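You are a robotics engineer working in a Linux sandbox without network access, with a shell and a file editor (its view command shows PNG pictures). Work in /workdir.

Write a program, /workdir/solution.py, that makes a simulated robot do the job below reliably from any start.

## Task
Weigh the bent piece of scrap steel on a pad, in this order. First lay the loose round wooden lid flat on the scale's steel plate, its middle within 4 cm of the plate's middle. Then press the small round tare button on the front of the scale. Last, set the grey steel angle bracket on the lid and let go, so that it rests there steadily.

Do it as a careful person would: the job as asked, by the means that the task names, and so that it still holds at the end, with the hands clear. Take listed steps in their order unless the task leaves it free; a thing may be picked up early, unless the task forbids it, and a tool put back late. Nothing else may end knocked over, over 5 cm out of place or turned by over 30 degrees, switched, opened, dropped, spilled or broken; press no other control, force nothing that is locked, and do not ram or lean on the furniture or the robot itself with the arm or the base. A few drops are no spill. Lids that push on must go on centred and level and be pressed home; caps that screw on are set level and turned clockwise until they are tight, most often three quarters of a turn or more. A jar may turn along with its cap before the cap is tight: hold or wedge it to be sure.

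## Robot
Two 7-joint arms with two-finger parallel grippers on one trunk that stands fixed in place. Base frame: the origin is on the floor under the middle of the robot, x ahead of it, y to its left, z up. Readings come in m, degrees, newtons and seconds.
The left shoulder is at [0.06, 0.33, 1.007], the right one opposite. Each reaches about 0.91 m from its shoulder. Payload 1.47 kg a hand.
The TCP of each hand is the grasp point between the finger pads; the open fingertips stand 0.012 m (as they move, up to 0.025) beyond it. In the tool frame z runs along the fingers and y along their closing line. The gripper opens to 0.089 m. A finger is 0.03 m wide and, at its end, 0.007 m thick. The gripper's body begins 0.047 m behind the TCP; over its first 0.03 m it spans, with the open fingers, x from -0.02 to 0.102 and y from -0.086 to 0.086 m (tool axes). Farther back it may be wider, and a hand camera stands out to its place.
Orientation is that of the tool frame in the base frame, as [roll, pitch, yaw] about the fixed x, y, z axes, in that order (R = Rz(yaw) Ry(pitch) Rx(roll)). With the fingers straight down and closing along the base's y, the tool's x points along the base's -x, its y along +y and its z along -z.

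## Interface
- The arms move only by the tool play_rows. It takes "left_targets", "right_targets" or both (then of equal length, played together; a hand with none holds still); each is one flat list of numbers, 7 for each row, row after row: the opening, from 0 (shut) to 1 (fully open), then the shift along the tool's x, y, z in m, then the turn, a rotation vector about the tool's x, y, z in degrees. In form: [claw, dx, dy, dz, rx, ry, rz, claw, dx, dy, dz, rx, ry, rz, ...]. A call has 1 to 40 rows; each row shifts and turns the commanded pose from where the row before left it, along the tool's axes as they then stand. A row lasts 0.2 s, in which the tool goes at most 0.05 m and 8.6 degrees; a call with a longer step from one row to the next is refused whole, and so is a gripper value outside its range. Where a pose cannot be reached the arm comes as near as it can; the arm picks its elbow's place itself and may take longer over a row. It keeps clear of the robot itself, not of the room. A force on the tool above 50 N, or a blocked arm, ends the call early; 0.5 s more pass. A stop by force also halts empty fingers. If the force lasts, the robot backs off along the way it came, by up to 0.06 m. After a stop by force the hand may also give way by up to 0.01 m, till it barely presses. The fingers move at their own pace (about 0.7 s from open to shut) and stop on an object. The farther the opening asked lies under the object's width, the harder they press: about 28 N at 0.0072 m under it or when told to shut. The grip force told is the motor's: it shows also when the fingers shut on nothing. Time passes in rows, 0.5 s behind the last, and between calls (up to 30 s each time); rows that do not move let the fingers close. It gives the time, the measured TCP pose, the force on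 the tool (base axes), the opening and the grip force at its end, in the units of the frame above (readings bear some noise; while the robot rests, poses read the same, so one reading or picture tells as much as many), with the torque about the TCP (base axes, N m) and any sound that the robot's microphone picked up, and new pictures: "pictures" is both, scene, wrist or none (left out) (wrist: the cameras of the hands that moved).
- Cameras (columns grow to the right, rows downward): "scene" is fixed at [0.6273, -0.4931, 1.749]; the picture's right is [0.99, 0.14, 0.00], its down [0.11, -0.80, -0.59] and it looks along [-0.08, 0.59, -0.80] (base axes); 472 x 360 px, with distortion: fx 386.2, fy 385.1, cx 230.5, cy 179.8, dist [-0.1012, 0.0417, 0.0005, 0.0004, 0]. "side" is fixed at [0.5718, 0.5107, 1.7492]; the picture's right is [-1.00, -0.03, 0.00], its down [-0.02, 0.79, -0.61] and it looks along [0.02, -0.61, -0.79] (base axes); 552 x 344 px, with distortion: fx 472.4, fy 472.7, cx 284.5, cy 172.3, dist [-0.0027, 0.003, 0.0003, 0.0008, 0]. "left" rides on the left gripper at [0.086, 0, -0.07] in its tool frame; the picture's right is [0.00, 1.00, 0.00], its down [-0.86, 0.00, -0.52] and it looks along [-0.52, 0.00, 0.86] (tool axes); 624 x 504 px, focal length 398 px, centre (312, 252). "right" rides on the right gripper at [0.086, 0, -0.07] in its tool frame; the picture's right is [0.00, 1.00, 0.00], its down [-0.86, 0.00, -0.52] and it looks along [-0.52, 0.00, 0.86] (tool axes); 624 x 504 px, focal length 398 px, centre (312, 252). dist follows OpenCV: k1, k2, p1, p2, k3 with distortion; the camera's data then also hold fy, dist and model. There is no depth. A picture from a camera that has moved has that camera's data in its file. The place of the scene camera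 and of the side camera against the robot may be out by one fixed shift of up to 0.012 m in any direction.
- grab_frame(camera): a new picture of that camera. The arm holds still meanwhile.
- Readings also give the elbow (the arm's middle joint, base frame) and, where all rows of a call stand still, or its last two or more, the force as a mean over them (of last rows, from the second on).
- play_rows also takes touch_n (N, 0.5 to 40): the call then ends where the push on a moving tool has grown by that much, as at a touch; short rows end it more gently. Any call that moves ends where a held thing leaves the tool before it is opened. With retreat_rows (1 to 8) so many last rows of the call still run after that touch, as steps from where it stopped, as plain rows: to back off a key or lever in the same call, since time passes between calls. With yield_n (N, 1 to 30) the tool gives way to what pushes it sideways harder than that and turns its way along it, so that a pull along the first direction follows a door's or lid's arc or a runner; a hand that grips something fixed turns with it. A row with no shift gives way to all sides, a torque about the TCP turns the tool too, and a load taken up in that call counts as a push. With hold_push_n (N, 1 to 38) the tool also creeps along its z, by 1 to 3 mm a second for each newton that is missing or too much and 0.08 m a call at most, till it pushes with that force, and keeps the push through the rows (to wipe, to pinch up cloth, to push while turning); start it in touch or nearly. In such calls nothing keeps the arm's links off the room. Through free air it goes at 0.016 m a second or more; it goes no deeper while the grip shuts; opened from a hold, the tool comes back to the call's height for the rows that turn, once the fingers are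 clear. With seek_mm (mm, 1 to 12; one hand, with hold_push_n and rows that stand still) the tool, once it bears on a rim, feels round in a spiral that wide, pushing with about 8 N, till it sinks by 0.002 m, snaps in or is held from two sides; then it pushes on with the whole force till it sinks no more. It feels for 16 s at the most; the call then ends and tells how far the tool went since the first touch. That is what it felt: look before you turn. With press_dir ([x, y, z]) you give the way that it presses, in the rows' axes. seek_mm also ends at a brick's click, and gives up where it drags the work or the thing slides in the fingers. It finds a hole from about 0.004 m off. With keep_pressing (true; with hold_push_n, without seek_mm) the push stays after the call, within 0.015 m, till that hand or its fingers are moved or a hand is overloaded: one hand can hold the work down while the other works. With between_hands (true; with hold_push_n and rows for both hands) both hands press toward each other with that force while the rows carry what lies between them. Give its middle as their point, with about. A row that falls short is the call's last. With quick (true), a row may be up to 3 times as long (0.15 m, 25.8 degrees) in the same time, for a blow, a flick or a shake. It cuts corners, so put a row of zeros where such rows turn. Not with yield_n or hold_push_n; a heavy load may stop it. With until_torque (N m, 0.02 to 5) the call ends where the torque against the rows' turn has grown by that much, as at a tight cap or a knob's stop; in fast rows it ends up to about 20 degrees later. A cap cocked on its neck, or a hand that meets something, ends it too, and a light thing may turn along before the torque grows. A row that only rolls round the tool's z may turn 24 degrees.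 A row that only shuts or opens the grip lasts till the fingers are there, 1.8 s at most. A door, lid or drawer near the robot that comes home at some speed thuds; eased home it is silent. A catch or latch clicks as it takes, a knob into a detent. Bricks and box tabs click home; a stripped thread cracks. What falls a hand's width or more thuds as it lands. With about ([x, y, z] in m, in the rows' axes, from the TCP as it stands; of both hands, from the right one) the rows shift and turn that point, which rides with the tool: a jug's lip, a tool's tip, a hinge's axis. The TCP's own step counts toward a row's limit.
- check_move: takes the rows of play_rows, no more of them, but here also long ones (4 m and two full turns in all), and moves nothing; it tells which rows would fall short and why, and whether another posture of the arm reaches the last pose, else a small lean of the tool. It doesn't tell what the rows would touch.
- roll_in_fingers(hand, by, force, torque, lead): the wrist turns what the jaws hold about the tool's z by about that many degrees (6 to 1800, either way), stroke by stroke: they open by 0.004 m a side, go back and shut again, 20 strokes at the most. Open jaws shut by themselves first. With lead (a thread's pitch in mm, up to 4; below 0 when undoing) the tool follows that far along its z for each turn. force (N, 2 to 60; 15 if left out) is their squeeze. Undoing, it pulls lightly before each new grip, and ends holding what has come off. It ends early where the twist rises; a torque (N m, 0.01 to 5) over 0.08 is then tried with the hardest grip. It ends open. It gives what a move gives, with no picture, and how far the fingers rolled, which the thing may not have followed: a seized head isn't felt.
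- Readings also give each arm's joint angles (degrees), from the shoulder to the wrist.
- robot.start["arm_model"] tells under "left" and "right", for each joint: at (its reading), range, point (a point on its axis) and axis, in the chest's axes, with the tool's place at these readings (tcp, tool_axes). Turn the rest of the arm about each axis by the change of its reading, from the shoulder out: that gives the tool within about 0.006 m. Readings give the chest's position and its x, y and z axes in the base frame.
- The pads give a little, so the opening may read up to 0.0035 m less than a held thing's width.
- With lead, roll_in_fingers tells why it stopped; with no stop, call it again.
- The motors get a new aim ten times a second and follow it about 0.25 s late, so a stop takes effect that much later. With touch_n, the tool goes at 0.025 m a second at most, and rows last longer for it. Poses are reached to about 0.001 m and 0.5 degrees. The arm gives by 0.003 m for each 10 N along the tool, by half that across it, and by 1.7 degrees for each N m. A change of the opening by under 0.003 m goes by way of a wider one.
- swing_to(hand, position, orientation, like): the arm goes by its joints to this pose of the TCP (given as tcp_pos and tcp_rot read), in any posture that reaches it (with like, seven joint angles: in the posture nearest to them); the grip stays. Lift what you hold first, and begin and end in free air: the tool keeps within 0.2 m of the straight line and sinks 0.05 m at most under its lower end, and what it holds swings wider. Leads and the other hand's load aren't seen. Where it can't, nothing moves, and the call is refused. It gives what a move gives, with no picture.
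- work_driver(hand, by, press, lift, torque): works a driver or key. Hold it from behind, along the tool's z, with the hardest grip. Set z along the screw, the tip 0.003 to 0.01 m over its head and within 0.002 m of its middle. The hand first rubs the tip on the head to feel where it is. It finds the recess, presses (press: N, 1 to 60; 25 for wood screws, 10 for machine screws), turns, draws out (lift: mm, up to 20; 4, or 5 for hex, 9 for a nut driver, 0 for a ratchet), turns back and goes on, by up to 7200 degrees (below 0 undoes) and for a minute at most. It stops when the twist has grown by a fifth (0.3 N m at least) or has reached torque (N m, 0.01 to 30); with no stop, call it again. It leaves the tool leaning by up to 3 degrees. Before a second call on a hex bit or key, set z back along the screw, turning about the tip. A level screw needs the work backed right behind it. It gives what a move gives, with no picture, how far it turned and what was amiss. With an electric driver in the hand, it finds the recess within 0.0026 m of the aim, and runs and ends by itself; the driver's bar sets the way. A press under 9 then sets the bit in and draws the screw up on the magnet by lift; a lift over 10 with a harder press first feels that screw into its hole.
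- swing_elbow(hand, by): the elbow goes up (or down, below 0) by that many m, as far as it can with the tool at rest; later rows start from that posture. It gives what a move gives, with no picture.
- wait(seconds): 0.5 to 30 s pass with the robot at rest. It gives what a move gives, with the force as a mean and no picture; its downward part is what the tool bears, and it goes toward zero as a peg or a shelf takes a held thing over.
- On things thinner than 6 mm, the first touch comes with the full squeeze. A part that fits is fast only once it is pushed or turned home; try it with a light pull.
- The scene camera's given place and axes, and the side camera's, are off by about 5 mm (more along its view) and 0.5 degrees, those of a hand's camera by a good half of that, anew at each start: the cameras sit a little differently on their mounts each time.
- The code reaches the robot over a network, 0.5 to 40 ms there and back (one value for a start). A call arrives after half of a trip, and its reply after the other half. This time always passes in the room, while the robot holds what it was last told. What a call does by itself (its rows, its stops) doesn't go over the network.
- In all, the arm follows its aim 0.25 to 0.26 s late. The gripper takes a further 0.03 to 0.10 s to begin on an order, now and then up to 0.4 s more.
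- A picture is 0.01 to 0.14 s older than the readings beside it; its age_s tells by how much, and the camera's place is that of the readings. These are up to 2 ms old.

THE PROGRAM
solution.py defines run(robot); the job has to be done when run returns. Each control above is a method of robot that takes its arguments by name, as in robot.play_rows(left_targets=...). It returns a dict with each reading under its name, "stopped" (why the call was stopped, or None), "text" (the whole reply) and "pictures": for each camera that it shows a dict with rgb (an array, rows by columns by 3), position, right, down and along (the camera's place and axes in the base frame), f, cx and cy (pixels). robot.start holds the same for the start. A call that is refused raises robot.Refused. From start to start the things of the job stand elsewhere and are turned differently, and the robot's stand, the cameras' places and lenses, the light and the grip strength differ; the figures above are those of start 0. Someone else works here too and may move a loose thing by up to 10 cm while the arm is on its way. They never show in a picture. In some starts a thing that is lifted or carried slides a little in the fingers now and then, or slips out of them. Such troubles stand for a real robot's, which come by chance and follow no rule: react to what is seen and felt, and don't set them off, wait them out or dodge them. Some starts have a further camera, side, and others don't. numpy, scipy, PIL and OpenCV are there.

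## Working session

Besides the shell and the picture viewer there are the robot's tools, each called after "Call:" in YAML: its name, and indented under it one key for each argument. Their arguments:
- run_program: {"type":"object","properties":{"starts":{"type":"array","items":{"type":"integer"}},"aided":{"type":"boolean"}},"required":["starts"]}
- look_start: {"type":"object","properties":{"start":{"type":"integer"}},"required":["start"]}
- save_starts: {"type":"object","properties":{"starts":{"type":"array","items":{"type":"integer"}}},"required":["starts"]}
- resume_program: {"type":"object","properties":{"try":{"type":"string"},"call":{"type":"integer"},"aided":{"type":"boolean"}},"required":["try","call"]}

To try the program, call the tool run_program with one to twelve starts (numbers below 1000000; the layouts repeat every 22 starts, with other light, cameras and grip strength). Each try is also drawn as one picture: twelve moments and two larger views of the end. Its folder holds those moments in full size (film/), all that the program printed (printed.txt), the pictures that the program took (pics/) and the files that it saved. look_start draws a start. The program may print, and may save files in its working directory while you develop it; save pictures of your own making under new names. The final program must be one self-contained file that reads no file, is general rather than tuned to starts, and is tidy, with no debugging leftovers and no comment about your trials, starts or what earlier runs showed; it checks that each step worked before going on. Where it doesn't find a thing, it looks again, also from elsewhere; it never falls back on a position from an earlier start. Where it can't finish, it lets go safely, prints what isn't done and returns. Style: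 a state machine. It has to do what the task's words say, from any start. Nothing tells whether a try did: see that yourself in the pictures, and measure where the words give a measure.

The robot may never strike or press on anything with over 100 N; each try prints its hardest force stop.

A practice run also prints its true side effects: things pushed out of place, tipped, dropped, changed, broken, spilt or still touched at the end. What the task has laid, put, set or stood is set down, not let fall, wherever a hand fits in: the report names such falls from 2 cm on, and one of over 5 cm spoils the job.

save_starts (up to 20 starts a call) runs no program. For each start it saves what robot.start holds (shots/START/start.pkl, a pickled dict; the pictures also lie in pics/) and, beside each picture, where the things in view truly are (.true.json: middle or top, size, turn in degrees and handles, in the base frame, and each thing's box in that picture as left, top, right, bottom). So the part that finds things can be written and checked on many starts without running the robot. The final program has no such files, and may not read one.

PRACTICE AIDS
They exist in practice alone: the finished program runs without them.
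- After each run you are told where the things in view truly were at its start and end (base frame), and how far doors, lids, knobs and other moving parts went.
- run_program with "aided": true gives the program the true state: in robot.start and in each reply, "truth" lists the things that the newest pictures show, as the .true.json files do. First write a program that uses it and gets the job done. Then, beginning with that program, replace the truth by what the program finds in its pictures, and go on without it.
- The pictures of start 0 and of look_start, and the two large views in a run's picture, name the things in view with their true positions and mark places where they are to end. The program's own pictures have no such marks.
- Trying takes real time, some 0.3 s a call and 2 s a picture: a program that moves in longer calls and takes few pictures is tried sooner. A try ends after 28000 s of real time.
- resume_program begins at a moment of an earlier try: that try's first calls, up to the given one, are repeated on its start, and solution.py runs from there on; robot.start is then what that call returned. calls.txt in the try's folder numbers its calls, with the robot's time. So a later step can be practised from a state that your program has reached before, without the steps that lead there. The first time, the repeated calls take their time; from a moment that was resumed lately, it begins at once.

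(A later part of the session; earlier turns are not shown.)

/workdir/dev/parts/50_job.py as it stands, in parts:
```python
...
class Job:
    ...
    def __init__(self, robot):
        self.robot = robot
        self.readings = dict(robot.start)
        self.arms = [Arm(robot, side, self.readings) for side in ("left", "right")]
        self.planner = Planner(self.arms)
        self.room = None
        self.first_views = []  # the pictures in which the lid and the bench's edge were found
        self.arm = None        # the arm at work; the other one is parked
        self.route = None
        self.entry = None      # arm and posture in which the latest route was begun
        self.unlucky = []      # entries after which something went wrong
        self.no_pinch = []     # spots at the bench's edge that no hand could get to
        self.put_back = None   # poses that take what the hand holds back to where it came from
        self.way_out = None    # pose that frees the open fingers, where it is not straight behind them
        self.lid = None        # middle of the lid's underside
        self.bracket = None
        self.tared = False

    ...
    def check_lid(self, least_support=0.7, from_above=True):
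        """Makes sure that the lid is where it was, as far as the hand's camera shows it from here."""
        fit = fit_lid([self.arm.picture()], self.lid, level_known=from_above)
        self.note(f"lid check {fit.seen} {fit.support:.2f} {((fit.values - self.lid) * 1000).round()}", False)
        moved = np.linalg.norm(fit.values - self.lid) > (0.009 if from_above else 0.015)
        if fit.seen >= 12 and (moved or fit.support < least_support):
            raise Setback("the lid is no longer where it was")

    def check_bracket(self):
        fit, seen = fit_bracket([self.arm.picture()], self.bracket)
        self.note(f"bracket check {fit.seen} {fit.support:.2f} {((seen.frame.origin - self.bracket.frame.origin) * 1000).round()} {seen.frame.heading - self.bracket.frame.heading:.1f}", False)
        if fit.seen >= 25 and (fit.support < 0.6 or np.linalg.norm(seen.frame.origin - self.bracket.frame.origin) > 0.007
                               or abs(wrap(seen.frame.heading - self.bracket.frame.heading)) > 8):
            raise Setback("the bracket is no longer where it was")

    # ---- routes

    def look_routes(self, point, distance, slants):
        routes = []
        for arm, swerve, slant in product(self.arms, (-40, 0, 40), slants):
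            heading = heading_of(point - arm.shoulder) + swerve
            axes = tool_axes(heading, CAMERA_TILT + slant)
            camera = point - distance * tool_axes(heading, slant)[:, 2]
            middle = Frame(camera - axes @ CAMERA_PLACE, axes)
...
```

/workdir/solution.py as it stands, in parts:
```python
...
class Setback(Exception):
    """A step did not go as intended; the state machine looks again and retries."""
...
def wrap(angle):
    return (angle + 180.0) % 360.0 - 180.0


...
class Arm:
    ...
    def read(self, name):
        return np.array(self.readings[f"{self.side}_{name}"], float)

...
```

```bash
cd /workdir/dev; cat parts/30_arm.py
```

```text
# ------------------------------------------------------------------------------ arms and routes

def hand_balls(opening):
    """Balls (x, y, z, radius; tool frame) that cover the hand. The first eight are the fingers."""
    half, tip = opening / 2, tip_reach(opening)
    bulge = np.interp(opening, [0, 0.025, 0.045, FULL_OPENING], [0.053, 0.063, 0.071, 0.086])
    bulge_z = np.interp(opening, [0, 0.045, FULL_OPENING], [-0.042, -0.05, -0.068])
    balls = [(x, s * (half + 0.005), tip - back, 0.006)
             for x, s, back in product((-0.01, 0.01), (-1, 1), (0.006, 0.025))]
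    for s in (-1, 1):
        balls += [(0, s * (half + 0.004), tip - 0.045, 0.014), (0, s * (bulge - 0.009), bulge_z, 0.01),
                  (0.012, s * 0.04, -0.057, 0.012), (-0.012, s * 0.04, -0.057, 0.012),
                  (0, s * 0.022, -0.09, 0.032), (0, s * 0.012, -0.13, 0.039),
                  (-0.039, s * 0.012, -0.092, 0.018), (-0.039, s * 0.012, -0.107, 0.018)]
    balls += [(0, 0, -0.068, 0.025), (0, 0, -0.165, 0.05), (0, 0, -0.21, 0.04), (0, 0, -0.255, 0.045),
              (0.094, 0, -0.079, 0.023), (0.06, 0, -0.105, 0.014)]
    return np.array(balls)


class Arm:
    """One arm: its kinematics, on batches of postures, and its moves."""

    LINK_RADII = np.array([0.085, 0.075, 0.065, 0.065, 0.06, 0.055, 0.05, 0.05, 0.055, 0.045, 0.045])

    def __init__(self, robot, side, readings):
        self.robot, self.side, self.readings = robot, side, readings
        model = robot.start["arm_model"][side]
        chest = Frame(np.array(readings["chest position"]), np.array(readings["chest axes"]).T)
        self.model_at = np.radians(model["at"])
        self.low, self.high = np.radians(model["range"]).T
        self.model_points = chest.to_base(model["point"])
        self.model_joints = np.array([unit(chest.axes @ axis) for axis in model["axis"]])
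        self.model_tcp = chest.to_base(model["tcp"])
        self.model_axes = Rotation.from_matrix(chest.axes @ np.array(model["tool_axes"]).T).as_matrix()
        self.shoulder = self.model_points[1]
        self.camera = HandCamera()
        self.aim = self.pose
        self.grip = self.opening if self.read("grasp_force") < 3 else 0.0

    def read(self, name):
        return np.array(self.readings[f"{self.side}_{name}"], float)

    @property
    def pose(self):
        return Frame(self.read("tcp_pos"),
                     Rotation.from_euler("xyz", self.read("tcp_rot"), degrees=True).as_matrix())

    @property
    def posture(self):
        return np.radians(self.read("joint angles"))

    @property
    def opening(self):
        return float(self.read("opening"))

    def picture(self):
        """What the hand's camera shows once the arm has come to rest."""
        self.readings.update(self.robot.wait(seconds=0.5))
        picture = self.robot.grab_frame(camera=self.side)["pictures"][self.side]
        return self.camera.view(picture, self.pose, self.opening)

    def forward(self, postures):
        """TCP, tool axes, joint points and joint axes of each posture."""
        rotation = np.tile(np.eye(3), (len(postures), 1, 1))
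        shift = np.zeros((len(postures), 3))
        points, joints = [], []
        for point, joint, angle in zip(self.model_points, self.model_joints, (postures - self.model_at).T):
            points.append(rotation @ point + shift)
            joints.append(rotation @ joint)
            cross, angle = np.cross(np.eye(3), joint), angle[:, None, None]
            rotation = rotation @ (np.eye(3) + np.sin(angle) * cross + (1 - np.cos(angle)) * (cross @ cross))
            shift = points[-1] - rotation @ point
        return (rotation @ self.model_tcp + shift, rotation @ self.model_axes,
                np.stack(points, 1), np.stack(joints, 1))

    def inverse(self, postures, origins, axes, rounds):
        """Least-motion steps toward the poses, as the robot takes them; also the error left."""
        for left in range(rounds, -1, -1):
            tcp, tool, points, joints = self.forward(postures)
            twist = Rotation.from_matrix(axes @ tool.transpose(0, 2, 1)).as_rotvec()
            error = np.hstack([origins - tcp, 0.25 * twist])
            if left:
                jt = np.concatenate([np.cross(joints, tcp[:, None] - points), 0.25 * joints], 2)
                step = (jt @ np.linalg.solve(jt.transpose(0, 2, 1) @ jt + 1e-4 * np.eye(6), error[..., None]))[..., 0]
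                step /= np.maximum(1, 2 * np.abs(step).max(1, keepdims=True))
                postures = np.clip(postures + step, self.low, self.high)
        return postures, np.linalg.norm(error, axis=1)

    def outline(self, postures, opening):
        """Centres of the balls round the links, then the centres and radii of those round the hand."""
        tcp, tool, points, joints = self.forward(postures)
        shoulder, elbow, wrist = points[:, 1], points[:, 3], points[:, 5]
        forearm = joints[:, 4] * np.sum((elbow - wrist) * joints[:, 4], 1, keepdims=True)
        links = [shoulder, (shoulder + elbow) / 2] + [elbow + side * joints[:, 3] for side in (-0.05, 0.05)]
        links += [wrist + share * forearm for share in (0.85, 0.65, 0.45, 0.25, 0.0)]
        links += [wrist + side * joints[:, 5] for side in (-0.05, 0.05)]
        balls = hand_balls(opening)
        return np.stack(links, 1), tcp[:, None] + balls[:, :3] @ tool.transpose(0, 2, 1), balls[:, 3]

    def rows_to(self, start, goal, step, spin):
        """Rows along a straight line, with a gentle start and stop where there are several."""
        shift = goal.origin - start.origin
        twist = Rotation.from_matrix(start.axes.T @ goal.axes).as_rotvec()
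        count = int(np.ceil(max(np.linalg.norm(shift) / step, np.degrees(np.linalg.norm(twist)) / spin, 1e-6)))
        shares = np.array([1.0] if count == 1 else [0.35, 0.65] + [1.0] * (count - 2) + [0.65, 0.35])
        shares /= shares.sum()
        rows = []
        for share, done in zip(shares, np.cumsum(shares) - shares):
            axes = start.axes @ Rotation.from_rotvec(twist * done).as_matrix()
            rows.append([self.grip / FULL_OPENING, *(axes.T @ shift * share), *np.degrees(twist * share)])
        return rows

    def play(self, rows, **options):
        """Plays rows in as few calls as possible; gives the reason of a stop, or None."""
        for first in range(0, len(rows), 40):
            values = np.array(rows[first:first + 40], float)
            values[:, 0] = values[:, 0].clip(0, 1)
            self.readings.update(self.robot.play_rows(**{f"{self.side}_targets": values.ravel().tolist()}, **options))
            if self.readings["stopped"]:
                self.aim = self.pose
                return self.readings["stopped"]
        return None

    def move(self, *goals, step=0.03, spin=6.0):
        """Goes through poses in free air."""
        rows = []
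        for start, goal in zip((self.aim, *goals), goals):
            rows += self.rows_to(start, goal, step, spin)
        self.aim = goals[-1]
        stop = self.play(rows)
        if stop:
            raise Setback(f"the {self.side} arm was stopped: {stop}")
        if np.linalg.norm(self.pose.origin - self.aim.origin) > 0.006 or angle_between(self.pose.axes, self.aim.axes) > 3:
            self.aim = self.pose
            raise Setback(f"the {self.side} arm fell short of its aim")

    def shift(self, offset, step=0.02):
        self.move(Frame(self.aim.origin + offset, self.aim.axes), step=step)

    def feel(self, offset, force, step=0.003):
        """Shifts slowly until the push grows by that force; tells whether it did."""
        goal = Frame(self.aim.origin + offset, self.aim.axes)
        rows = self.rows_to(self.aim, goal, step, 6.0)
        self.aim = goal
        return self.play(rows, touch_n=force) is not None

    def press(self, way, force, points=()):
        """Pushes that way with this force, first at rest, then while the TCP passes over these points; lifts off.

        Gives what the robot reported of the push.
        """
        stops = [Frame(at_height(point, self.aim.origin[2]), self.aim.axes) for point in points]
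        rows = [[self.grip / FULL_OPENING, 0, 0, 0, 0, 0, 0]] * 4
        for start, goal in zip((self.aim, *stops), stops):
            rows += self.rows_to(start, goal, 0.006, 6.0)
        stop = self.play(rows, hold_push_n=force, press_dir=(self.aim.axes.T @ way).tolist())
        report = self.readings["text"]
        stop = stop or self.play(self.rows_to(self.pose, self.pose.shifted(-0.025 * way), 0.01, 6.0))
        self.aim = self.pose
        if stop:
            raise Setback(f"the {self.side} arm was stopped: {stop}")
        return report

    def set_grip(self, opening, rows=1):
        """Opens or shuts the fingers, evenly over so many rows, and lets them arrive."""
        openings = [*np.linspace(self.grip, opening, rows + 1)[1:], opening, opening]
        self.grip = opening
        self.play([[width / FULL_OPENING, 0, 0, 0, 0, 0, 0] for width in openings])

    def can_follow(self, goals):
        """Asks the robot whether it can go through these poses from where it is."""
        rows = []
        for start, goal in zip((self.aim, *goals), goals):
            rows += self.rows_to(start, goal, 4.0, 360.0)
        values = np.array(rows, float)
        values[:, 0] = values[:, 0].clip(0, 1)
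        answer = self.robot.check_move(**{f"{self.side}_targets": values.ravel().tolist()})
        return "every row is in reach" in answer["text"]

    def swing(self, posture, goal=None):
        """Goes by the joints to a posture, in stretches that keep the tool near a straight line."""
        start = self.posture
        for count in range(1, 9):
            tcp = self.forward(np.linspace(start, posture, 2 * count + 1))[0]
            bow = tcp[1::2] - (tcp[:-1:2] + tcp[2::2]) / 2
            if np.linalg.norm(bow, axis=1).max() < 0.09 and bow[:, 2].min() > -0.03:
                break
        stops = np.linspace(start, posture, count + 1)[1:]
        poses = [Frame(*pose) for pose in zip(*self.forward(stops)[:2])]
        for like, pose in zip(stops, poses[:-1] + [goal or poses[-1]]):
            angles = Rotation.from_matrix(pose.axes).as_euler("xyz", degrees=True)
            self.readings.update(self.robot.swing_to(hand=self.side, position=pose.origin.tolist(),
                                                     orientation=angles.tolist(), like=np.degrees(like).tolist()))
            self.aim = pose
            if self.readings["stopped"]:
                self.aim = self.pose
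                raise Setback(f"the {self.side} arm was stopped: {self.readings['stopped']}")

    @cached_property
    def parked(self):
        """The posture in which the arm is high up, to its side and out of the other's way."""
        outward = np.sign(self.shoulder[1])
        origin = self.shoulder + [0.2, 0.2 * outward, 0.32]
        seed = np.radians([[-45.0, -20, 0, 65, 0, 115, 0]])
        return self.inverse(seed, origin, tool_axes(45 * outward, 0), 40)[0][0]

    @cached_property
    def parked_balls(self):
        links, hand, _ = self.outline(self.parked[None], FULL_OPENING)
        return [*zip(links[0, :9], self.LINK_RADII), (hand[0, -6], 0.11), (hand[0, -4], 0.06)]


@dataclass
class Route:
    """Poses that one hand goes through; the first is in free air and is reached by a swing."""
    arm: Arm
    poses: list
    opening: float
    cost: float = 0.0
    notes: dict = field(default_factory=dict)


class Planner:
    """Finds the route and the posture that keep best clear of the room, the robot and the joints' ends."""

    SEEDS = np.radians(list(product((-110, -40, 40, 110), (-45, 35), (-70, 0, 70), [110], (-90, 90), [30], (-90, 90))))
    POLE, POLE_RADIUS = np.array([-0.09, 0.0]), 0.025
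    HEAD, HEAD_RADIUS = np.array([-0.08, 0.0, 1.54]), 0.12
    STAND_FRONT, STAND_TOP = 0.16, 0.74

    def __init__(self, arms):
        self.arms, self.room = arms, None

    def room_to_spare(self, arm, postures, opening):
        """For each posture the least gap to anything, less the margin wanted there.

        Gaps round the hand count several times over, as its outline is known more closely.
        The fingertips, which feel their way, may come close to loose things if there is no other way.
        """
        links, hand, hand_radii = arm.outline(postures, opening)
        balls = np.concatenate([links[:, 1:], hand[:, 8:]], 1)
        radii = np.concatenate([arm.LINK_RADII[1:], hand_radii[8:]])
        far, far_radii = balls[:, 4:], radii[4:]
        gaps = [np.linalg.norm(balls[..., :2] - self.POLE, axis=2) - self.POLE_RADIUS - radii - 0.015,
                np.linalg.norm(balls - self.HEAD, axis=2) - self.HEAD_RADIUS - radii,
                solid_distance(balls[..., 0] - self.STAND_FRONT, balls[..., 2] - self.STAND_TOP) - radii - 0.015,
                np.linalg.norm(hand[:, 8:] - links[:, 1:2], axis=2) - hand_radii[8:] - arm.LINK_RADII[1] - 0.005]
        for each in self.arms:
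            column = np.linalg.norm(far[..., :2] - each.shoulder[:2], axis=2) - 0.065
            gaps.append(solid_distance(column, far[..., 2] - each.shoulder[2] - 0.05) - far_radii - 0.02)
            if each is not arm:
                gaps += [np.linalg.norm(balls - centre, axis=2) - radii - radius - 0.035
                         for centre, radius in each.parked_balls]
        if self.room:
            gaps += [self.room.gap(links[:, 2:], wary=True) - arm.LINK_RADII[2:] - 0.01,
                     3 * (self.room.gap(hand[:, 8:]) - hand_radii[8:] - 0.004),
                     np.maximum(4 * (self.room.clutter_gap(hand[:, :8]) - hand_radii[:8] - 0.002), 0.001)]
        return np.concatenate(gaps, 1).min(1)

    def swing_path(self, arm, goal):
        """Postures to swing through to the goal, with the fingers well above the work; or None."""
        start = arm.posture
        ends = np.array([start, goal])
        lowest = arm.forward(ends)[0][:, 2].min()
        if self.room:
            lowest = min(lowest, self.room.top + 0.2)
        wanted = min(0.01, self.room_to_spare(arm, ends, FULL_OPENING).min() - 0.002)
        random = np.random.default_rng(0)
        for spread in (0.0, 0.25, 0.5, 0.9):
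            stops = (start + goal) / 2 + spread * random.normal(size=(200 if spread else 1, 7))
            stops = np.clip(stops, arm.low + 0.1, arm.high - 0.1)
            postures = np.concatenate([np.linspace(start, stops, 20), np.linspace(stops, goal, 20)]).reshape(-1, 7)
            tcp = arm.forward(postures)[0]
            free = (self.room_to_spare(arm, postures, FULL_OPENING) > wanted) & (tcp[:, 2] > lowest - 0.02)
            if self.room and self.room.scale:
                free &= self.room.scale_gap(tcp) > 0.07
            free = free.reshape(40, -1).all(0)
            if free.any():
                length = np.linalg.norm(np.diff(tcp.reshape(40, -1, 3), axis=0), axis=2).sum(0)
                return [stops[free][length[free].argmin()], goal] if spread else [goal]
        return None

    def follow(self, routes):
        """Plays routes of one arm and one opening on the model, from many postures."""
        arm, opening = routes[0].arm, routes[0].opening
        seeds = np.vstack([arm.posture, self.SEEDS])
        which = np.repeat(np.arange(len(routes)), len(seeds))
        origins = np.array([[pose.origin for pose in route.poses] for route in routes])
        axes = np.array([[pose.axes for pose in route.poses] for route in routes])
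        first, error = arm.inverse(np.tile(seeds, (len(routes), 1)), origins[which, 0], axes[which, 0], 16)
        keep = np.unique(np.column_stack([which, np.round(first / 0.5), error < 1e-3]), axis=0, return_index=True)[1]
        keep = keep[error[keep] < 1e-3]
        which, first = which[keep], first[keep]
        postures, worst = first, np.zeros(len(which))
        for leg in range(origins.shape[1] - 1):
            shift = origins[:, leg + 1] - origins[:, leg]
            twist = Rotation.from_matrix(axes[:, leg].transpose(0, 2, 1) @ axes[:, leg + 1]).as_rotvec()
            length = np.linalg.norm(shift, axis=1) + 0.25 * np.linalg.norm(twist, axis=1)
            count = int(length.max() / 0.03) + 1
            for share in np.linspace(0, 1, count + 1)[1:]:
                if not len(which):
                    return []
                moved, error = arm.inverse(postures, origins[which, leg] + share * shift[which],
                                           axes[which, leg] @ Rotation.from_rotvec(share * twist[which]).as_matrix(), 3)
                haste = np.abs(moved - postures).max(1) / (length[which] / count + 0.002)
                slack = np.degrees(np.minimum(moved - arm.low, arm.high - moved).min(1))
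                spare = self.room_to_spare(arm, moved, opening)
                strain = (np.clip(1 - spare / 0.04, 0, None) ** 2 * 3 + np.clip(1 - slack / 20, 0, None) ** 2 * 2
                          + np.clip(haste / 10 - 0.6, 0, None) ** 2)
                keep = (error < 1e-3) & (spare > 0) & (slack > 3) & (haste < 25)
                which, first, postures = which[keep], first[keep], moved[keep]
                worst = np.maximum(worst, strain)[keep]
        travel = np.abs(first - arm.posture) @ [0.15, 0.15, 0.12, 0.1, 0.08, 0.08, 0.05]
        return [(routes[index].cost + cost, routes[index], posture)
                for index, cost, posture in zip(which, worst + travel, first)]

    def rank(self, routes):
        """(cost, route, first posture) for each way of doing one of the routes, cheapest first."""
        batches = {}
        for route in routes:
            batches.setdefault((route.arm, route.opening), []).append(route)
        return sorted((entry for batch in batches.values() for entry in self.follow(batch)), key=lambda entry: entry[0])

    def least_cost(self, routes):
        return min((cost for cost, _, _ in self.rank(routes)), default=np.inf)
```

```bash
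cd /workdir/dev; cat parts/40_view.py parts/42_lid.py parts/44_bench.py parts/46_steel.py
```

```text
# ------------------------------------------------------------------------------------ pictures

BRIGHT, YELLOW, RED = range(3)


class View:
    """A picture as brightness, yellowness and redness; NaN where something hides the room."""

    CONTRAST = np.array([1.0, 2.0, 3.0], np.float32)

    def __init__(self, picture):
        self.position = np.array(picture["position"])
        self.axes = np.array([picture[name] for name in ("right", "down", "along")]).T
        self.focal, self.centre = picture["f"], np.array([picture["cx"], picture["cy"]]) - 0.5
        self.bulge = picture.get("dist", (0.0, 0.0))[:2]
        rgb = np.asarray(picture["rgb"], np.float32)
        self.burnt = rgb.max(2) > 248
        red, green, blue = np.moveaxis(np.log(cv2.GaussianBlur(rgb, (0, 0), 1.0) + 8), 2, 0)
        self.colour = np.dstack([green, (red + green) / 2 - blue, red - green])

    def project(self, points):
        local = (points - self.position) @ self.axes
        ray = local[..., :2] / np.maximum(local[..., 2:], 1e-3)
        if any(self.bulge):
            square = np.minimum(np.sum(ray ** 2, -1, keepdims=True), 1)
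            ray = ray * (1 + self.bulge[0] * square + self.bulge[1] * square ** 2)
        return self.focal * ray + self.centre

    def cover(self, points, margin):
        """Mask of the pixels that the convex body round these points covers, with a margin (px)."""
        hull = cv2.convexHull(self.project(points).clip(-4000, 4000).astype(np.int32))
        mask = cv2.fillConvexPoly(np.zeros(self.colour.shape[:2], np.uint8), hull, 1)
        return cv2.polylines(mask, [hull], True, 1, 2 * margin + 1) > 0

    def at_pixels(self, pixels, image=None):
        image = self.colour if image is None else image
        sheet = np.fmin(pixels.reshape(-1, pixels.shape[-2], 2), 4000).clip(-100).astype(np.float32)
        values = cv2.remap(image, sheet, None, cv2.INTER_LINEAR, borderValue=(np.nan,) * 4)
        return values.reshape(pixels.shape[:-1] + image.shape[2:])

    def at(self, points, image=None):
        return self.at_pixels(self.project(points), image)

    def across(self, points, tangents):
        """Pixels of points on a line, and the picture's directions to the right of that line."""
        pixels = self.project(points)
        along = self.project(points + 1e-4 * tangents) - pixels
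        along /= np.linalg.norm(along, axis=-1, keepdims=True) + 1e-12
        return pixels, np.stack([-along[..., 1], along[..., 0]], -1)

    def unlike(self, samples, left_out=False):
        """How unlike each pixel is to the wood that most of these points show: under 1 for that wood.

        Burnt-out pixels show no colour and count as doubtful. Pixels left out are NaN.
        """
        colours = self.at(samples[None], np.where((self.burnt | left_out)[..., None], np.nan, self.colour))[0]
        colours = colours[~np.isnan(colours[:, 0])]
        offset = self.colour - (np.median(colours, 0) if len(colours) > 30 else np.nan)
        unlike = np.sum((offset / np.where(offset > 0, [2.0, 0.24, 0.12], [1.3, 0.14, 0.09])) ** 2, 2)
        return np.where(left_out, np.nan, np.where(self.burnt, 0.6, unlike)).astype(np.float32)

    @cached_property
    def grain(self):
        """Near each pixel, the direction across the edges as cosine and sine of twice its angle; 0 if plain."""
        down, right = (np.nan_to_num(slope) * self.CONTRAST for slope in np.gradient(self.colour, axis=(0, 1)))
        tensor = np.dstack([np.sum(part, 2) for part in (right ** 2 - down ** 2, 2 * right * down, right ** 2 + down ** 2)])
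        tensor = cv2.GaussianBlur(tensor, (0, 0), 2.5)
        return np.where(np.isnan(self.colour[..., :1]), np.nan, tensor[..., :2] / (tensor[..., 2:] + 0.02 ** 2))

    def edges(self, pixels, normals, reach, falling):
        """Offset (px) and strength of the best edge along each normal; NaN where it is hidden.

        With falling, only a fall of that channel counts as an edge, else any change of colour.
        """
        offsets = np.arange(-np.ceil(reach) - 1.5, np.ceil(reach) + 1.6, 0.5)
        sideways = normals[:, ::-1] * [1, -1]
        profile = np.mean([self.at_pixels((pixels + step * sideways)[:, None] + offsets[:, None] * normals[:, None])
                           for step in (-1.5, 0, 1.5)], 0)
        change = (profile[:, 6:] - profile[:, :-6]) * self.CONTRAST
        strength = np.linalg.norm(change, axis=2) if falling is None else -change[..., falling]
        offsets = offsets[3:-3]
        best = np.nan_to_num(strength * np.exp(-0.5 * (offsets / reach) ** 2), nan=-1).argmax(1)
        hidden = np.isnan(strength).any(1)
        return np.where(hidden, np.nan, offsets[best]), strength[np.arange(len(best)), best]


@dataclass
class Fit:
    """An outline's parameters, how many of its points were in view, and the share of those on an edge."""
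    values: np.ndarray
    seen: int
    support: float


def fit_outline(views, outline, values, reaches, falling=None, faintest=0.1):
    """Moves outline(values, camera) -> (points, tangents) onto the pictures' edges, within reaches (m)."""
    values = np.array(values, float)
    for reach in reaches:
        misses, slopes, strengths = [], [], []
        for view in views:
            points, tangents = outline(values, view.position)
            pixels, normals = view.across(points, tangents)
            per_metre = view.focal / np.linalg.norm(np.nanmean(points, 0) - view.position)
            offsets, strength = view.edges(pixels, normals, max(reach * per_metre, 2.5), falling)
            moved = [view.project(outline(values + step, view.position)[0]) for step in 1e-5 * np.eye(len(values))]
            slope = np.sum((np.array(moved) - pixels) * normals, 2).T / 1e-5
            seen = ~np.isnan(offsets + slope.sum(1))
            misses.append(offsets[seen] / per_metre)
            slopes.append(slope[seen] / per_metre)
            strengths.append(strength[seen])
        miss, slope, strength = map(np.concatenate, (misses, slopes, strengths))
        if len(miss) < 8:
            return Fit(values, len(miss), 0.0)
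        step = np.zeros(len(values))
        for _ in range(6):
            weight = np.clip(strength / faintest - 0.5, 0, 1) / (1 + ((miss - slope @ step) / (reach / 3)) ** 2)
            normal = (slope.T * weight) @ slope
            step = np.linalg.solve(normal + 0.01 * np.diag((slope ** 2).sum(0) + 1e-9), (slope.T * weight) @ miss)
        values += step
    on_edge = (strength > faintest) & (np.abs(miss - slope @ step) < 0.6 * reach)
    return Fit(values, len(miss), float(on_edge.mean()))


def along_lines(lines, spacing):
    """Points along straight lines, each given by its two ends, and their directions."""
    points, tangents = [], []
    for start, end in np.asarray(lines, float):
        count = max(int(round(np.linalg.norm(end - start) / spacing)), 1)
        points.append(start + np.outer((np.arange(count) + 0.5) / count, end - start))
        tangents.append(np.tile(unit(end - start), (count, 1)))
    return np.concatenate(points), np.concatenate(tangents)


def level_grid(middle, reach, cell):
    steps = cell * np.arange(-round(reach / cell), round(reach / cell) + 1)
    return middle + np.stack(np.meshgrid(steps, steps, [0.0], indexing="ij"), -1)[:, :, 0]


def ring_steps(maps, inner, outer, count=24):
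    """For each cell of the maps and each direction: the value at the inner radius less that at the outer."""
    pad = int(outer) + 1
    padded = np.pad(maps, [(0, 0), (pad, pad), (pad, pad)], constant_values=np.nan)
    rows, columns = maps.shape[1:]

    def ring(radius, heading):
        row, column = pad + np.round(radius * direction(heading)[:2]).astype(int)
        return padded[:, row:row + rows, column:column + columns]
    return np.concatenate([ring(inner, heading) - ring(outer, heading) for heading in np.arange(count) * 360 / count])


def mean_seen(values, least, axis=0):
    """Mean of the values that are not NaN, diluted where there are fewer than the least number."""
    return np.nansum(values, axis) / np.maximum((~np.isnan(values)).sum(axis), least)


def peaks(score, count, apart):
    """Indices of the highest local maxima."""
    places = np.argwhere((score == ndimage.maximum_filter(score, apart)) & (score > 0))
    return [tuple(place) for place in places[np.argsort(-score[tuple(places.T)])[:count]]]


class HandCamera:
    """A hand's camera. How it really sits on its mount shows in where it sees the open fingers."""

    def __init__(self):
        self.mount = Fit(np.zeros(3), 0, 0.7)

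    def view(self, picture, hand, opening):
        view = View(picture)
        half, tip, side = opening / 2 + 0.0006, tip_reach(opening), FINGER_WIDTH / 2
        if opening > FULL_OPENING - 0.002:
            lines = np.array([[(-side, half, -0.022), (-side, half, 0.007)], [(-0.011, half, tip), (0.011, half, tip)],
                              [(side, half + 0.003, tip), (side, half + 0.006, tip)],
                              [(side, half + FINGER_END, 0.01), (side, half + FINGER_END, -0.003)]])
            points, tangents = along_lines(np.concatenate([lines, lines[:, ::-1] * [1, -1, 1]]), 0.001)
            fit = fit_outline([view], lambda offset, _: (hand.to_base(points - offset), tangents @ hand.axes.T),
                              self.mount.values, (0.008, 0.005, 0.003, 0.0015, 0.001), BRIGHT, 0.3)
            self.mount = max(self.mount, fit, key=lambda each: each.support)
        view.position += hand.axes @ self.mount.values
        finger = [(0, tip), (FINGER_END, tip), (0.018, tip - 0.03), (0.04, -0.04), (0, tip - 0.05)]
        for sign in (-1, 1):
            corners = [(x, sign * (half + out), z) for x in (-side, side) for out, z in finger]
            view.colour[view.cover(hand.to_base(corners), 6 if self.mount.seen else 25)] = np.nan
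        return view


# ------------------------------------------------------------------------------- seeing the lid

AROUND = np.array([direction(heading) for heading in range(0, 360, 5)])


def lid_outline(middle, camera):
    """The lid's silhouette: the rim's lower edge on the camera's side, its rounded upper edge elsewhere."""
    points = middle + LID_RADIUS * AROUND
    near = np.sum((camera - points) * AROUND, 1) > 0
    return points + np.outer(LID_HEIGHT - np.where(near, LID_RIM, 0.002), UP), np.cross(UP, AROUND)


def lid_candidates(views, middle, reach, levels, cell=0.005):
    """Places where a disc of the lid's size is yellower than all that surrounds it, best first."""
    found = []
    for level in levels:
        grid = level_grid(at_height(middle, level), reach, cell)
        maps = np.array([view.at(grid + (LID_HEIGHT - LID_RIM / 2) * UP)[..., YELLOW] for view in views])
        steps = ring_steps(maps, (LID_RADIUS - 0.011) / cell, (LID_RADIUS + 0.013) / cell)
        score = mean_seen(np.clip(steps / 0.1 - 0.6, -1, 1), 0.5 * len(steps))
        found += [(score[peak], grid[peak]) for peak in peaks(score, 2, 9)]
    return [place for _, place in sorted(found, key=lambda entry: -entry[0])[:4]]


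def fit_lid(views, place, level_known=False):
    def outline(values, camera):
        return lid_outline(at_height(values, place[2]) if level_known else values, camera)
    return fit_outline(views, outline, place, (0.012, 0.008, 0.005, 0.003), YELLOW, 0.12)


def see_lid(views, middle, reach, levels):
    """Searches these levels round the middle; gives whether the lid is surely seen, and its likeliest place."""
    places = lid_candidates(views, middle, reach, levels)
    for place in places:
        fit = fit_lid(views, place)
        if fit.support > 0.8 and fit.seen > 60 and np.linalg.norm(fit.values - place) < 0.03:
            return True, fit.values
    return False, places[0] if places else None


# --------------------------------------------------------------- seeing the bench and the scale

def fit_edge(views, edge):
    """Refines the bench's edge in those views that see it from above the bench; None if they do not."""
    along = np.outer(np.arange(-0.25, 0.251, 0.005), [0, 1, 0])

    def placed(values):
        return edge.compose(level_frame([values[0], 0, 0], values[1]))

    def outline(values, _):
        line = placed(values)
        return line.to_base(along), np.tile(-line.axes[:, 1], (len(along), 1))
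    views = [view for view in views if edge.to_local(view.position)[0] > 0.015]
    if not views:
        return None
    fit = fit_outline(views, outline, [0, 0], (0.012, 0.006, 0.003), BRIGHT, 0.2)
    return placed(fit.values) if fit.support > 0.5 and fit.seen > 30 else None


def see_edge(views, lid):
    """The bench's edge toward the robot: the longest straight line at which the wood round the lid ends."""
    headings, depths = np.arange(-70, 71, 2), np.arange(-0.34, 0.04, 0.004)
    local = np.stack(np.meshgrid(depths, np.arange(-0.25, 0.251, 0.01), [0.0], indexing="ij"), -1)[:, :, 0]
    frames = [level_frame(lid, heading) for heading in headings]
    points = np.array([frame.to_base(local) for frame in frames])
    round_lid = lid + np.concatenate([radius * AROUND for radius in (0.07, 0.09, 0.11)])
    score = 0
    for view in views:
        wood, bright = view.at(points, view.unlike(round_lid)) < 1, view.at(points)[..., BRIGHT]
        ends = wood[:, 4:] * (1 - 0.6 * wood[:, :-4]) * np.clip((bright[:, 4:] - bright[:, :-4]) / 0.3, 0, 1)
        inside = np.array([[frame.to_local(view.position)[0]] for frame in frames]) > depths[2:-2] + 0.015
        score = score + np.nansum(ends, 2) * inside
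    best, depth = np.unravel_index(ndimage.uniform_filter1d(score, 3).argmax(), score.shape)
    edge = frames[best].compose(level_frame([depths[depth + 2], 0, 0], 0))
    return fit_edge(views, edge) if score[best, depth] > 12 and edge.to_local(np.zeros(3))[0] < -0.1 else None


def on_panel(x, y):
    return x, y, BUTTON[2] - 0.008 + (x - BUTTON[0]) * np.tan(np.radians(PANEL_SLOPE))


def button_outline(middle, scale):
    around = AROUND[::3] @ (scale.axes @ turn([0, 1, 0], -PANEL_SLOPE)).T
    normal = scale.axes @ PANEL_NORMAL
    return middle - 0.002 * normal + BUTTON_RADIUS * around, np.cross(around, normal)


def scale_outline(scale):
    """The plate's rounded edges, the sides and the front of the sloping panel, and the button."""
    x, y, side = PLATE_DEPTH / 2 - 0.005, PLATE_WIDTH / 2 - 0.001, PANEL_WIDTH / 2
    plate = [(0.002 - x, -y, -0.005), (x, -y, -0.005), (x, y, -0.005), (0.002 - x, y, -0.005)]
    panel = [on_panel(-0.13, side), on_panel(PANEL_FRONT, side), on_panel(PANEL_FRONT, -side), on_panel(-0.13, -side)]
    points, tangents = along_lines([*zip(plate, np.roll(plate, 1, 0)), *zip(panel, panel[1:])], 0.008)
    button, round_it = button_outline(scale.to_base(BUTTON), scale)
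    return np.vstack([scale.to_base(points), button]), np.vstack([tangents @ scale.axes.T, round_it])


def see_scale(views, middle, edge):
    """Tries each small dark spot at the button's height as the button; gives the scale's frame, or None."""
    cell = 0.0015
    grid = level_grid(at_height(middle, edge.origin[2] + PLATE_HEIGHT + BUTTON[2]), 0.33, cell)
    maps = np.array([view.at(grid)[..., BRIGHT] for view in views])
    steps = ring_steps(maps, 0.0055 / cell, 0.012 / cell, 12)
    score = mean_seen(np.clip(-steps / 0.3 - 0.5, -1, 1), 0.7 * len(steps))
    tries = []
    for peak, swerve in product(peaks(score, 6, 15), range(-30, 31, 3)):
        axes = turn(UP, edge.heading + swerve)
        scale = Frame(grid[peak] - axes @ BUTTON, axes)
        strengths = [view.edges(*view.across(*scale_outline(scale)), 4, None)[1] for view in views]
        tries.append((mean_seen(np.minimum(np.concatenate(strengths), 0.4), 150), scale))
    for _, scale in sorted(tries, key=lambda entry: -entry[0])[:3]:
        def placed(values):
            return level_frame(at_height(values, scale.origin[2]), values[2])
        fit = fit_outline(views, lambda values, _: scale_outline(placed(values)),
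                          [*scale.origin[:2], scale.heading], (0.01, 0.006, 0.004))
        if fit.support > 0.75 and fit.seen > 100:
            return placed(fit.values)
    return None


def see_button(view, scale):
    """Where the button is, as one close look shows it; None if it is not near its place."""
    def outline(values, _):
        return button_outline(scale.to_base(BUTTON) + flat(values), scale)
    fit = fit_outline([view], outline, [0, 0], (0.006, 0.004, 0.002), BRIGHT, 0.15)
    return scale.to_base(BUTTON) + flat(fit.values) if fit.support > 0.5 else None


# --------------------------------------------------------------------------- seeing the bracket

HOLES = np.array([(0.75, 0.275), (0.75, 0.725)])
SURE, LIKELY = 0.97, 0.85


def steel_map(view, room):
    """For each pixel how well it may be grey steel: 1 if so, 0 for the bench's wood, -1 for a strong colour."""
    _, yellow, red = np.moveaxis(view.colour, 2, 0)
    coloured = (red < -0.15) | (yellow > 0.85) | (yellow < -0.3)
    steel = np.where(coloured, -1, np.nan_to_num(np.minimum(room.unlike_bench(view) / 0.5, 1), nan=1))
    return np.where(np.isnan(red), np.nan, steel).astype(np.float32)


def match_bracket(view, steel, rest, points):
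    """For each set of corners and face points: how well edges run along the outline, with steel within."""
    pixels = view.project(points).astype(np.float32)
    starts, ends = pixels[:, rest.EDGES[:, 0]], pixels[:, rest.EDGES[:, 1]]
    grain = np.array([view.at_pixels(starts + share * (ends - starts), view.grain)
                      for share in (0.125, 0.375, 0.625, 0.875)])
    right, down = np.moveaxis(ends - starts, 2, 0)
    length = np.hypot(right, down) + 1e-6
    along = (grain[..., 0] * (down ** 2 - right ** 2) - grain[..., 1] * 2 * right * down) / length ** 2
    within = mean_seen(view.at_pixels(pixels[:, 6:], steel), 6, 1)
    return np.sum(length * mean_seen(along + 0.5 * within[:, None] - 0.6, 4), 1)


def bracket_candidates(views, steel, places):
    """For each way of lying, the few places and headings that match best."""
    headings = np.arange(0, 360, 10)
    for rest in RESTS:
        turned = [np.vstack([rest.corners, rest.faces]) @ turn(UP, heading).T for heading in headings]
        score = np.array([sum(match_bracket(view, colour, rest, places[:, None] + points)
                              for view, colour in zip(views, steel)) for points in turned])
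        for _ in range(10):
            heading, place = np.unravel_index(score.argmax(), score.shape)
            yield Bracket(level_frame(places[place], headings[heading]), rest)
            score[np.ix_(abs(wrap(headings - headings[heading])) < 25,
                         np.linalg.norm(places - places[place], axis=1) < 0.025)] = -np.inf


def fit_bracket(views, guess):
    def placed(values):
        return Bracket(level_frame(at_height(values, guess.frame.origin[2]), values[2]), guess.rest)

    def outline(values, camera):
        bracket, (points, tangents) = placed(values), guess.rest.outline
        return bracket.shown(points, camera), tangents @ bracket.frame.axes.T
    fit = fit_outline(views, outline, [*guess.frame.origin[:2], guess.frame.heading], (0.007, 0.004, 0.003, 0.002))
    return fit, placed(fit.values)


def hole_darkness(view, bracket):
    """How much darker the holes in the long leg are than the steel round them; NaN where they do not show."""
    rest = bracket.rest
    length, width = rest.corners[[rest.LONG, 4]] - rest.corners[1]
    facing = abs(unit(np.cross(length, width)) @ unit(bracket.frame.to_local(view.position)))
    ring = AROUND[::9, :2] / [LONG_LEG, BRACKET_WIDTH]
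    inner, outer = (view.at(bracket.shown(rest.on_leg(rest.LONG, (HOLES[:, None] + radius * ring).reshape(-1, 2)),
                                          view.position).reshape(2, -1, 3))[..., BRIGHT] for radius in (0.001, 0.007))
    return np.median(outer, 1) - inner.mean(1) if facing > 0.6 else np.full(2, np.nan)


def likeness(views, steel, fit, bracket):
    """How surely a fit is the bracket, by its edges, its colour and its holes: about 1 or more if it is."""
    faces = [view.at(bracket.shown(bracket.rest.faces, view.position)[None], colour) for view, colour in zip(views, steel)]
    holes = np.ravel([hole_darkness(view, bracket) for view in views])
    return (fit.support * min(0.5 + fit.seen / 240, 1) + 0.2 * mean_seen(np.ravel(faces), 4)
            + 0.1 * mean_seen(np.clip(holes / 0.15 - 1, -1, 1), 1))


def see_bracket(views, middle, reach, room, lid):
    """Searches the lid, the bench and the plate round the middle; gives the best likeness and what has it."""
    steel = [steel_map(view, room) for view in views]
    grid = level_grid(at_height(middle, room.top), reach, 0.005)
    x, y, _ = np.moveaxis(room.scale.to_local(grid), -1, 0)
    maps = np.array([view.at(grid, colour) for view, colour in zip(views, steel)])
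    grey = ndimage.uniform_filter(np.nan_to_num(maps), (1, 9, 9)).max(0) > 0.25
    amid_wood = ndimage.uniform_filter((abs(maps) < 0.7).any(0) * 1.0, 21) > 0.3
    on_lid = np.linalg.norm(grid[..., :2] - lid[:2], axis=-1) < LID_RADIUS - 0.01
    on_bench = grey & amid_wood & (room.edge.to_local(grid)[..., 0] > 0) & (room.scale_gap(grid) > 0.01) & (x < 0)
    on_plate = (abs(x) < PLATE_DEPTH / 2 - 0.015) & (abs(y) < PLATE_WIDTH / 2 - 0.015)
    best = 0.0, None
    for region, level in ((on_lid, lid[2] + LID_HEIGHT), (on_bench, room.top), (on_plate, room.scale.origin[2])):
        if region.any() and best[0] < SURE:
            for guess in bracket_candidates(views, steel, grid[region] + (level - room.top) * UP):
                fit, bracket = fit_bracket(views, guess)
                best = max(best, (likeness(views, steel, fit, bracket), bracket), key=lambda entry: entry[0])
    return best
```

```bash
cd /workdir/dev; cp -r parts parts_b2; python3 - <<'EOF'
p='parts/50_job.py'; s=open(p).read()
s=s.replace('''        self.no_pinch = []     # spots at the bench's edge that no hand could get to
''','''        self.no_pinch = []     # spots at the bench's edge that no hand could get to
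        self.doubted = []      # places of the lid or the bracket for which a fresh look has been asked
''')
s=s.replace('''        if fit.seen >= 12 and (moved or fit.support < least_support):
            raise Setback("the lid is no longer where it was")
''','''        if fit.seen >= 12 and (moved or fit.support < least_support):
            self.doubt("lid", self.lid)
''')
old=s[s.index('        if fit.seen >= 25 and (fit.support < 0.6'):s.index('    # ---- routes')]
s=s.replace(old,'''        moved = np.linalg.norm(seen.frame.origin - self.bracket.frame.origin) > 0.007
        turned = abs(wrap(seen.frame.heading - self.bracket.frame.heading)) > 8
        if fit.seen >= 25 and (moved or turned or fit.support < 0.6):
            self.doubt("bracket", self.bracket.frame.origin)

    def doubt(self, name, place):
        """Breaks the step off for a fresh look, unless such a look has already found the thing at this place."""
        if all(np.linalg.norm(place - earlier) > 0.006 for earlier in self.doubted):
            self.doubted.append(place)
            raise Setback(f"the {name} seems to have moved")

''')
open(p,'w').write(s)
EOF
cat parts/*.py wrap.py inject.py > ../solution.py; python3 -c "import ast;ast.parse(open('/workdir/solution.py').read())"
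echo '[{"aside":0.12},{"seat":[-0.34,-0.15]}]' > modes.json; ls ../runs | tail -5; df -h /workdir | tail -1
```

```text
021_start240
022_start249
022_start271
022_start293
022_start315
/dev/vda        252G  3.8G   78G   5% /
```

Call:
run_program:
  starts: [315]
  aided: true

```text
start 315: the program ran to its end; ended at 325 s after 189 calls; force stops 0; side effects: none; picture: runs/023_start315/film.png
truly, at the start (base frame, m): lid middle [0.31, -0.1, 0.913], turned 90.0 degrees; sample scale pan top [0.63, 0.12, 1.005], turned -90.0 degrees; sample scale tare button middle [0.466, 0.06, 0.964], slid to -0.0 (shut 0.0, open 0.002); steel angle bracket middle [0.255, 0.166, 0.922], turned -162.0 degrees; sponge middle [0.29, 0.05, 0.916]; rubber stamp middle [0.53, -0.17, 0.939], turned -90.0 degrees; sample scale middle [0.61, 0.12, 1.11], turned -90.0 degrees; spray bottle trigger middle [0.73, -0.113, 1.125], turned to -0.0 degrees (shut 0.0, open 20.0); batch ticket middle [0.3, -0.25, 0.9], turned -94.0 degrees; ink pad middle [0.51, -0.31, 0.908], turned -90.0 degrees; spray bottle middle [0.73, -0.15, 1.035], turned -90.0 degrees; lid middle [0.47, -0.49, 1.09], turned -180.0 degrees
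truly, at the end (base frame, m): lid middle [0.627, 0.124, 1.018], turned 87.0 degrees; sample scale pan top [0.63, 0.12, 1.005], turned -90.0 degrees; sample scale tare button middle [0.466, 0.06, 0.964], slid to -0.0 (shut 0.0, open 0.002); steel angle bracket middle [0.625, 0.125, 1.053], turned 104.0 degrees; lid middle [0.47, -0.49, 1.09], turned -180.0 degrees; measuring jug middle [0.33, -0.67, 0.972], turned -70.0 degrees; deionised water jug middle [0.47, -0.49, 0.999], turned -180.0 degrees
truly, parts that move: sample scale tare button slides from 0 (shut) to 2 (open) mm: -0 at the start, -0 to 2 on the way, -0 at the end; spray bottle trigger turns from 0 (shut) to 20 (open) degrees: -0 at the start, -0 to -0 on the way, -0 at the end; left sample bench drawer slides from 0 (shut) to 415 (open) mm: 0 at the start, 0 to 0 on the way, 0 at the end
MODE {'aside': 0.12}
lane 0.25
Done: the lid is on the plate, the scale is tared and the bracket rests on the lid.
cpu 87 mount [1.0, 1.0]
```

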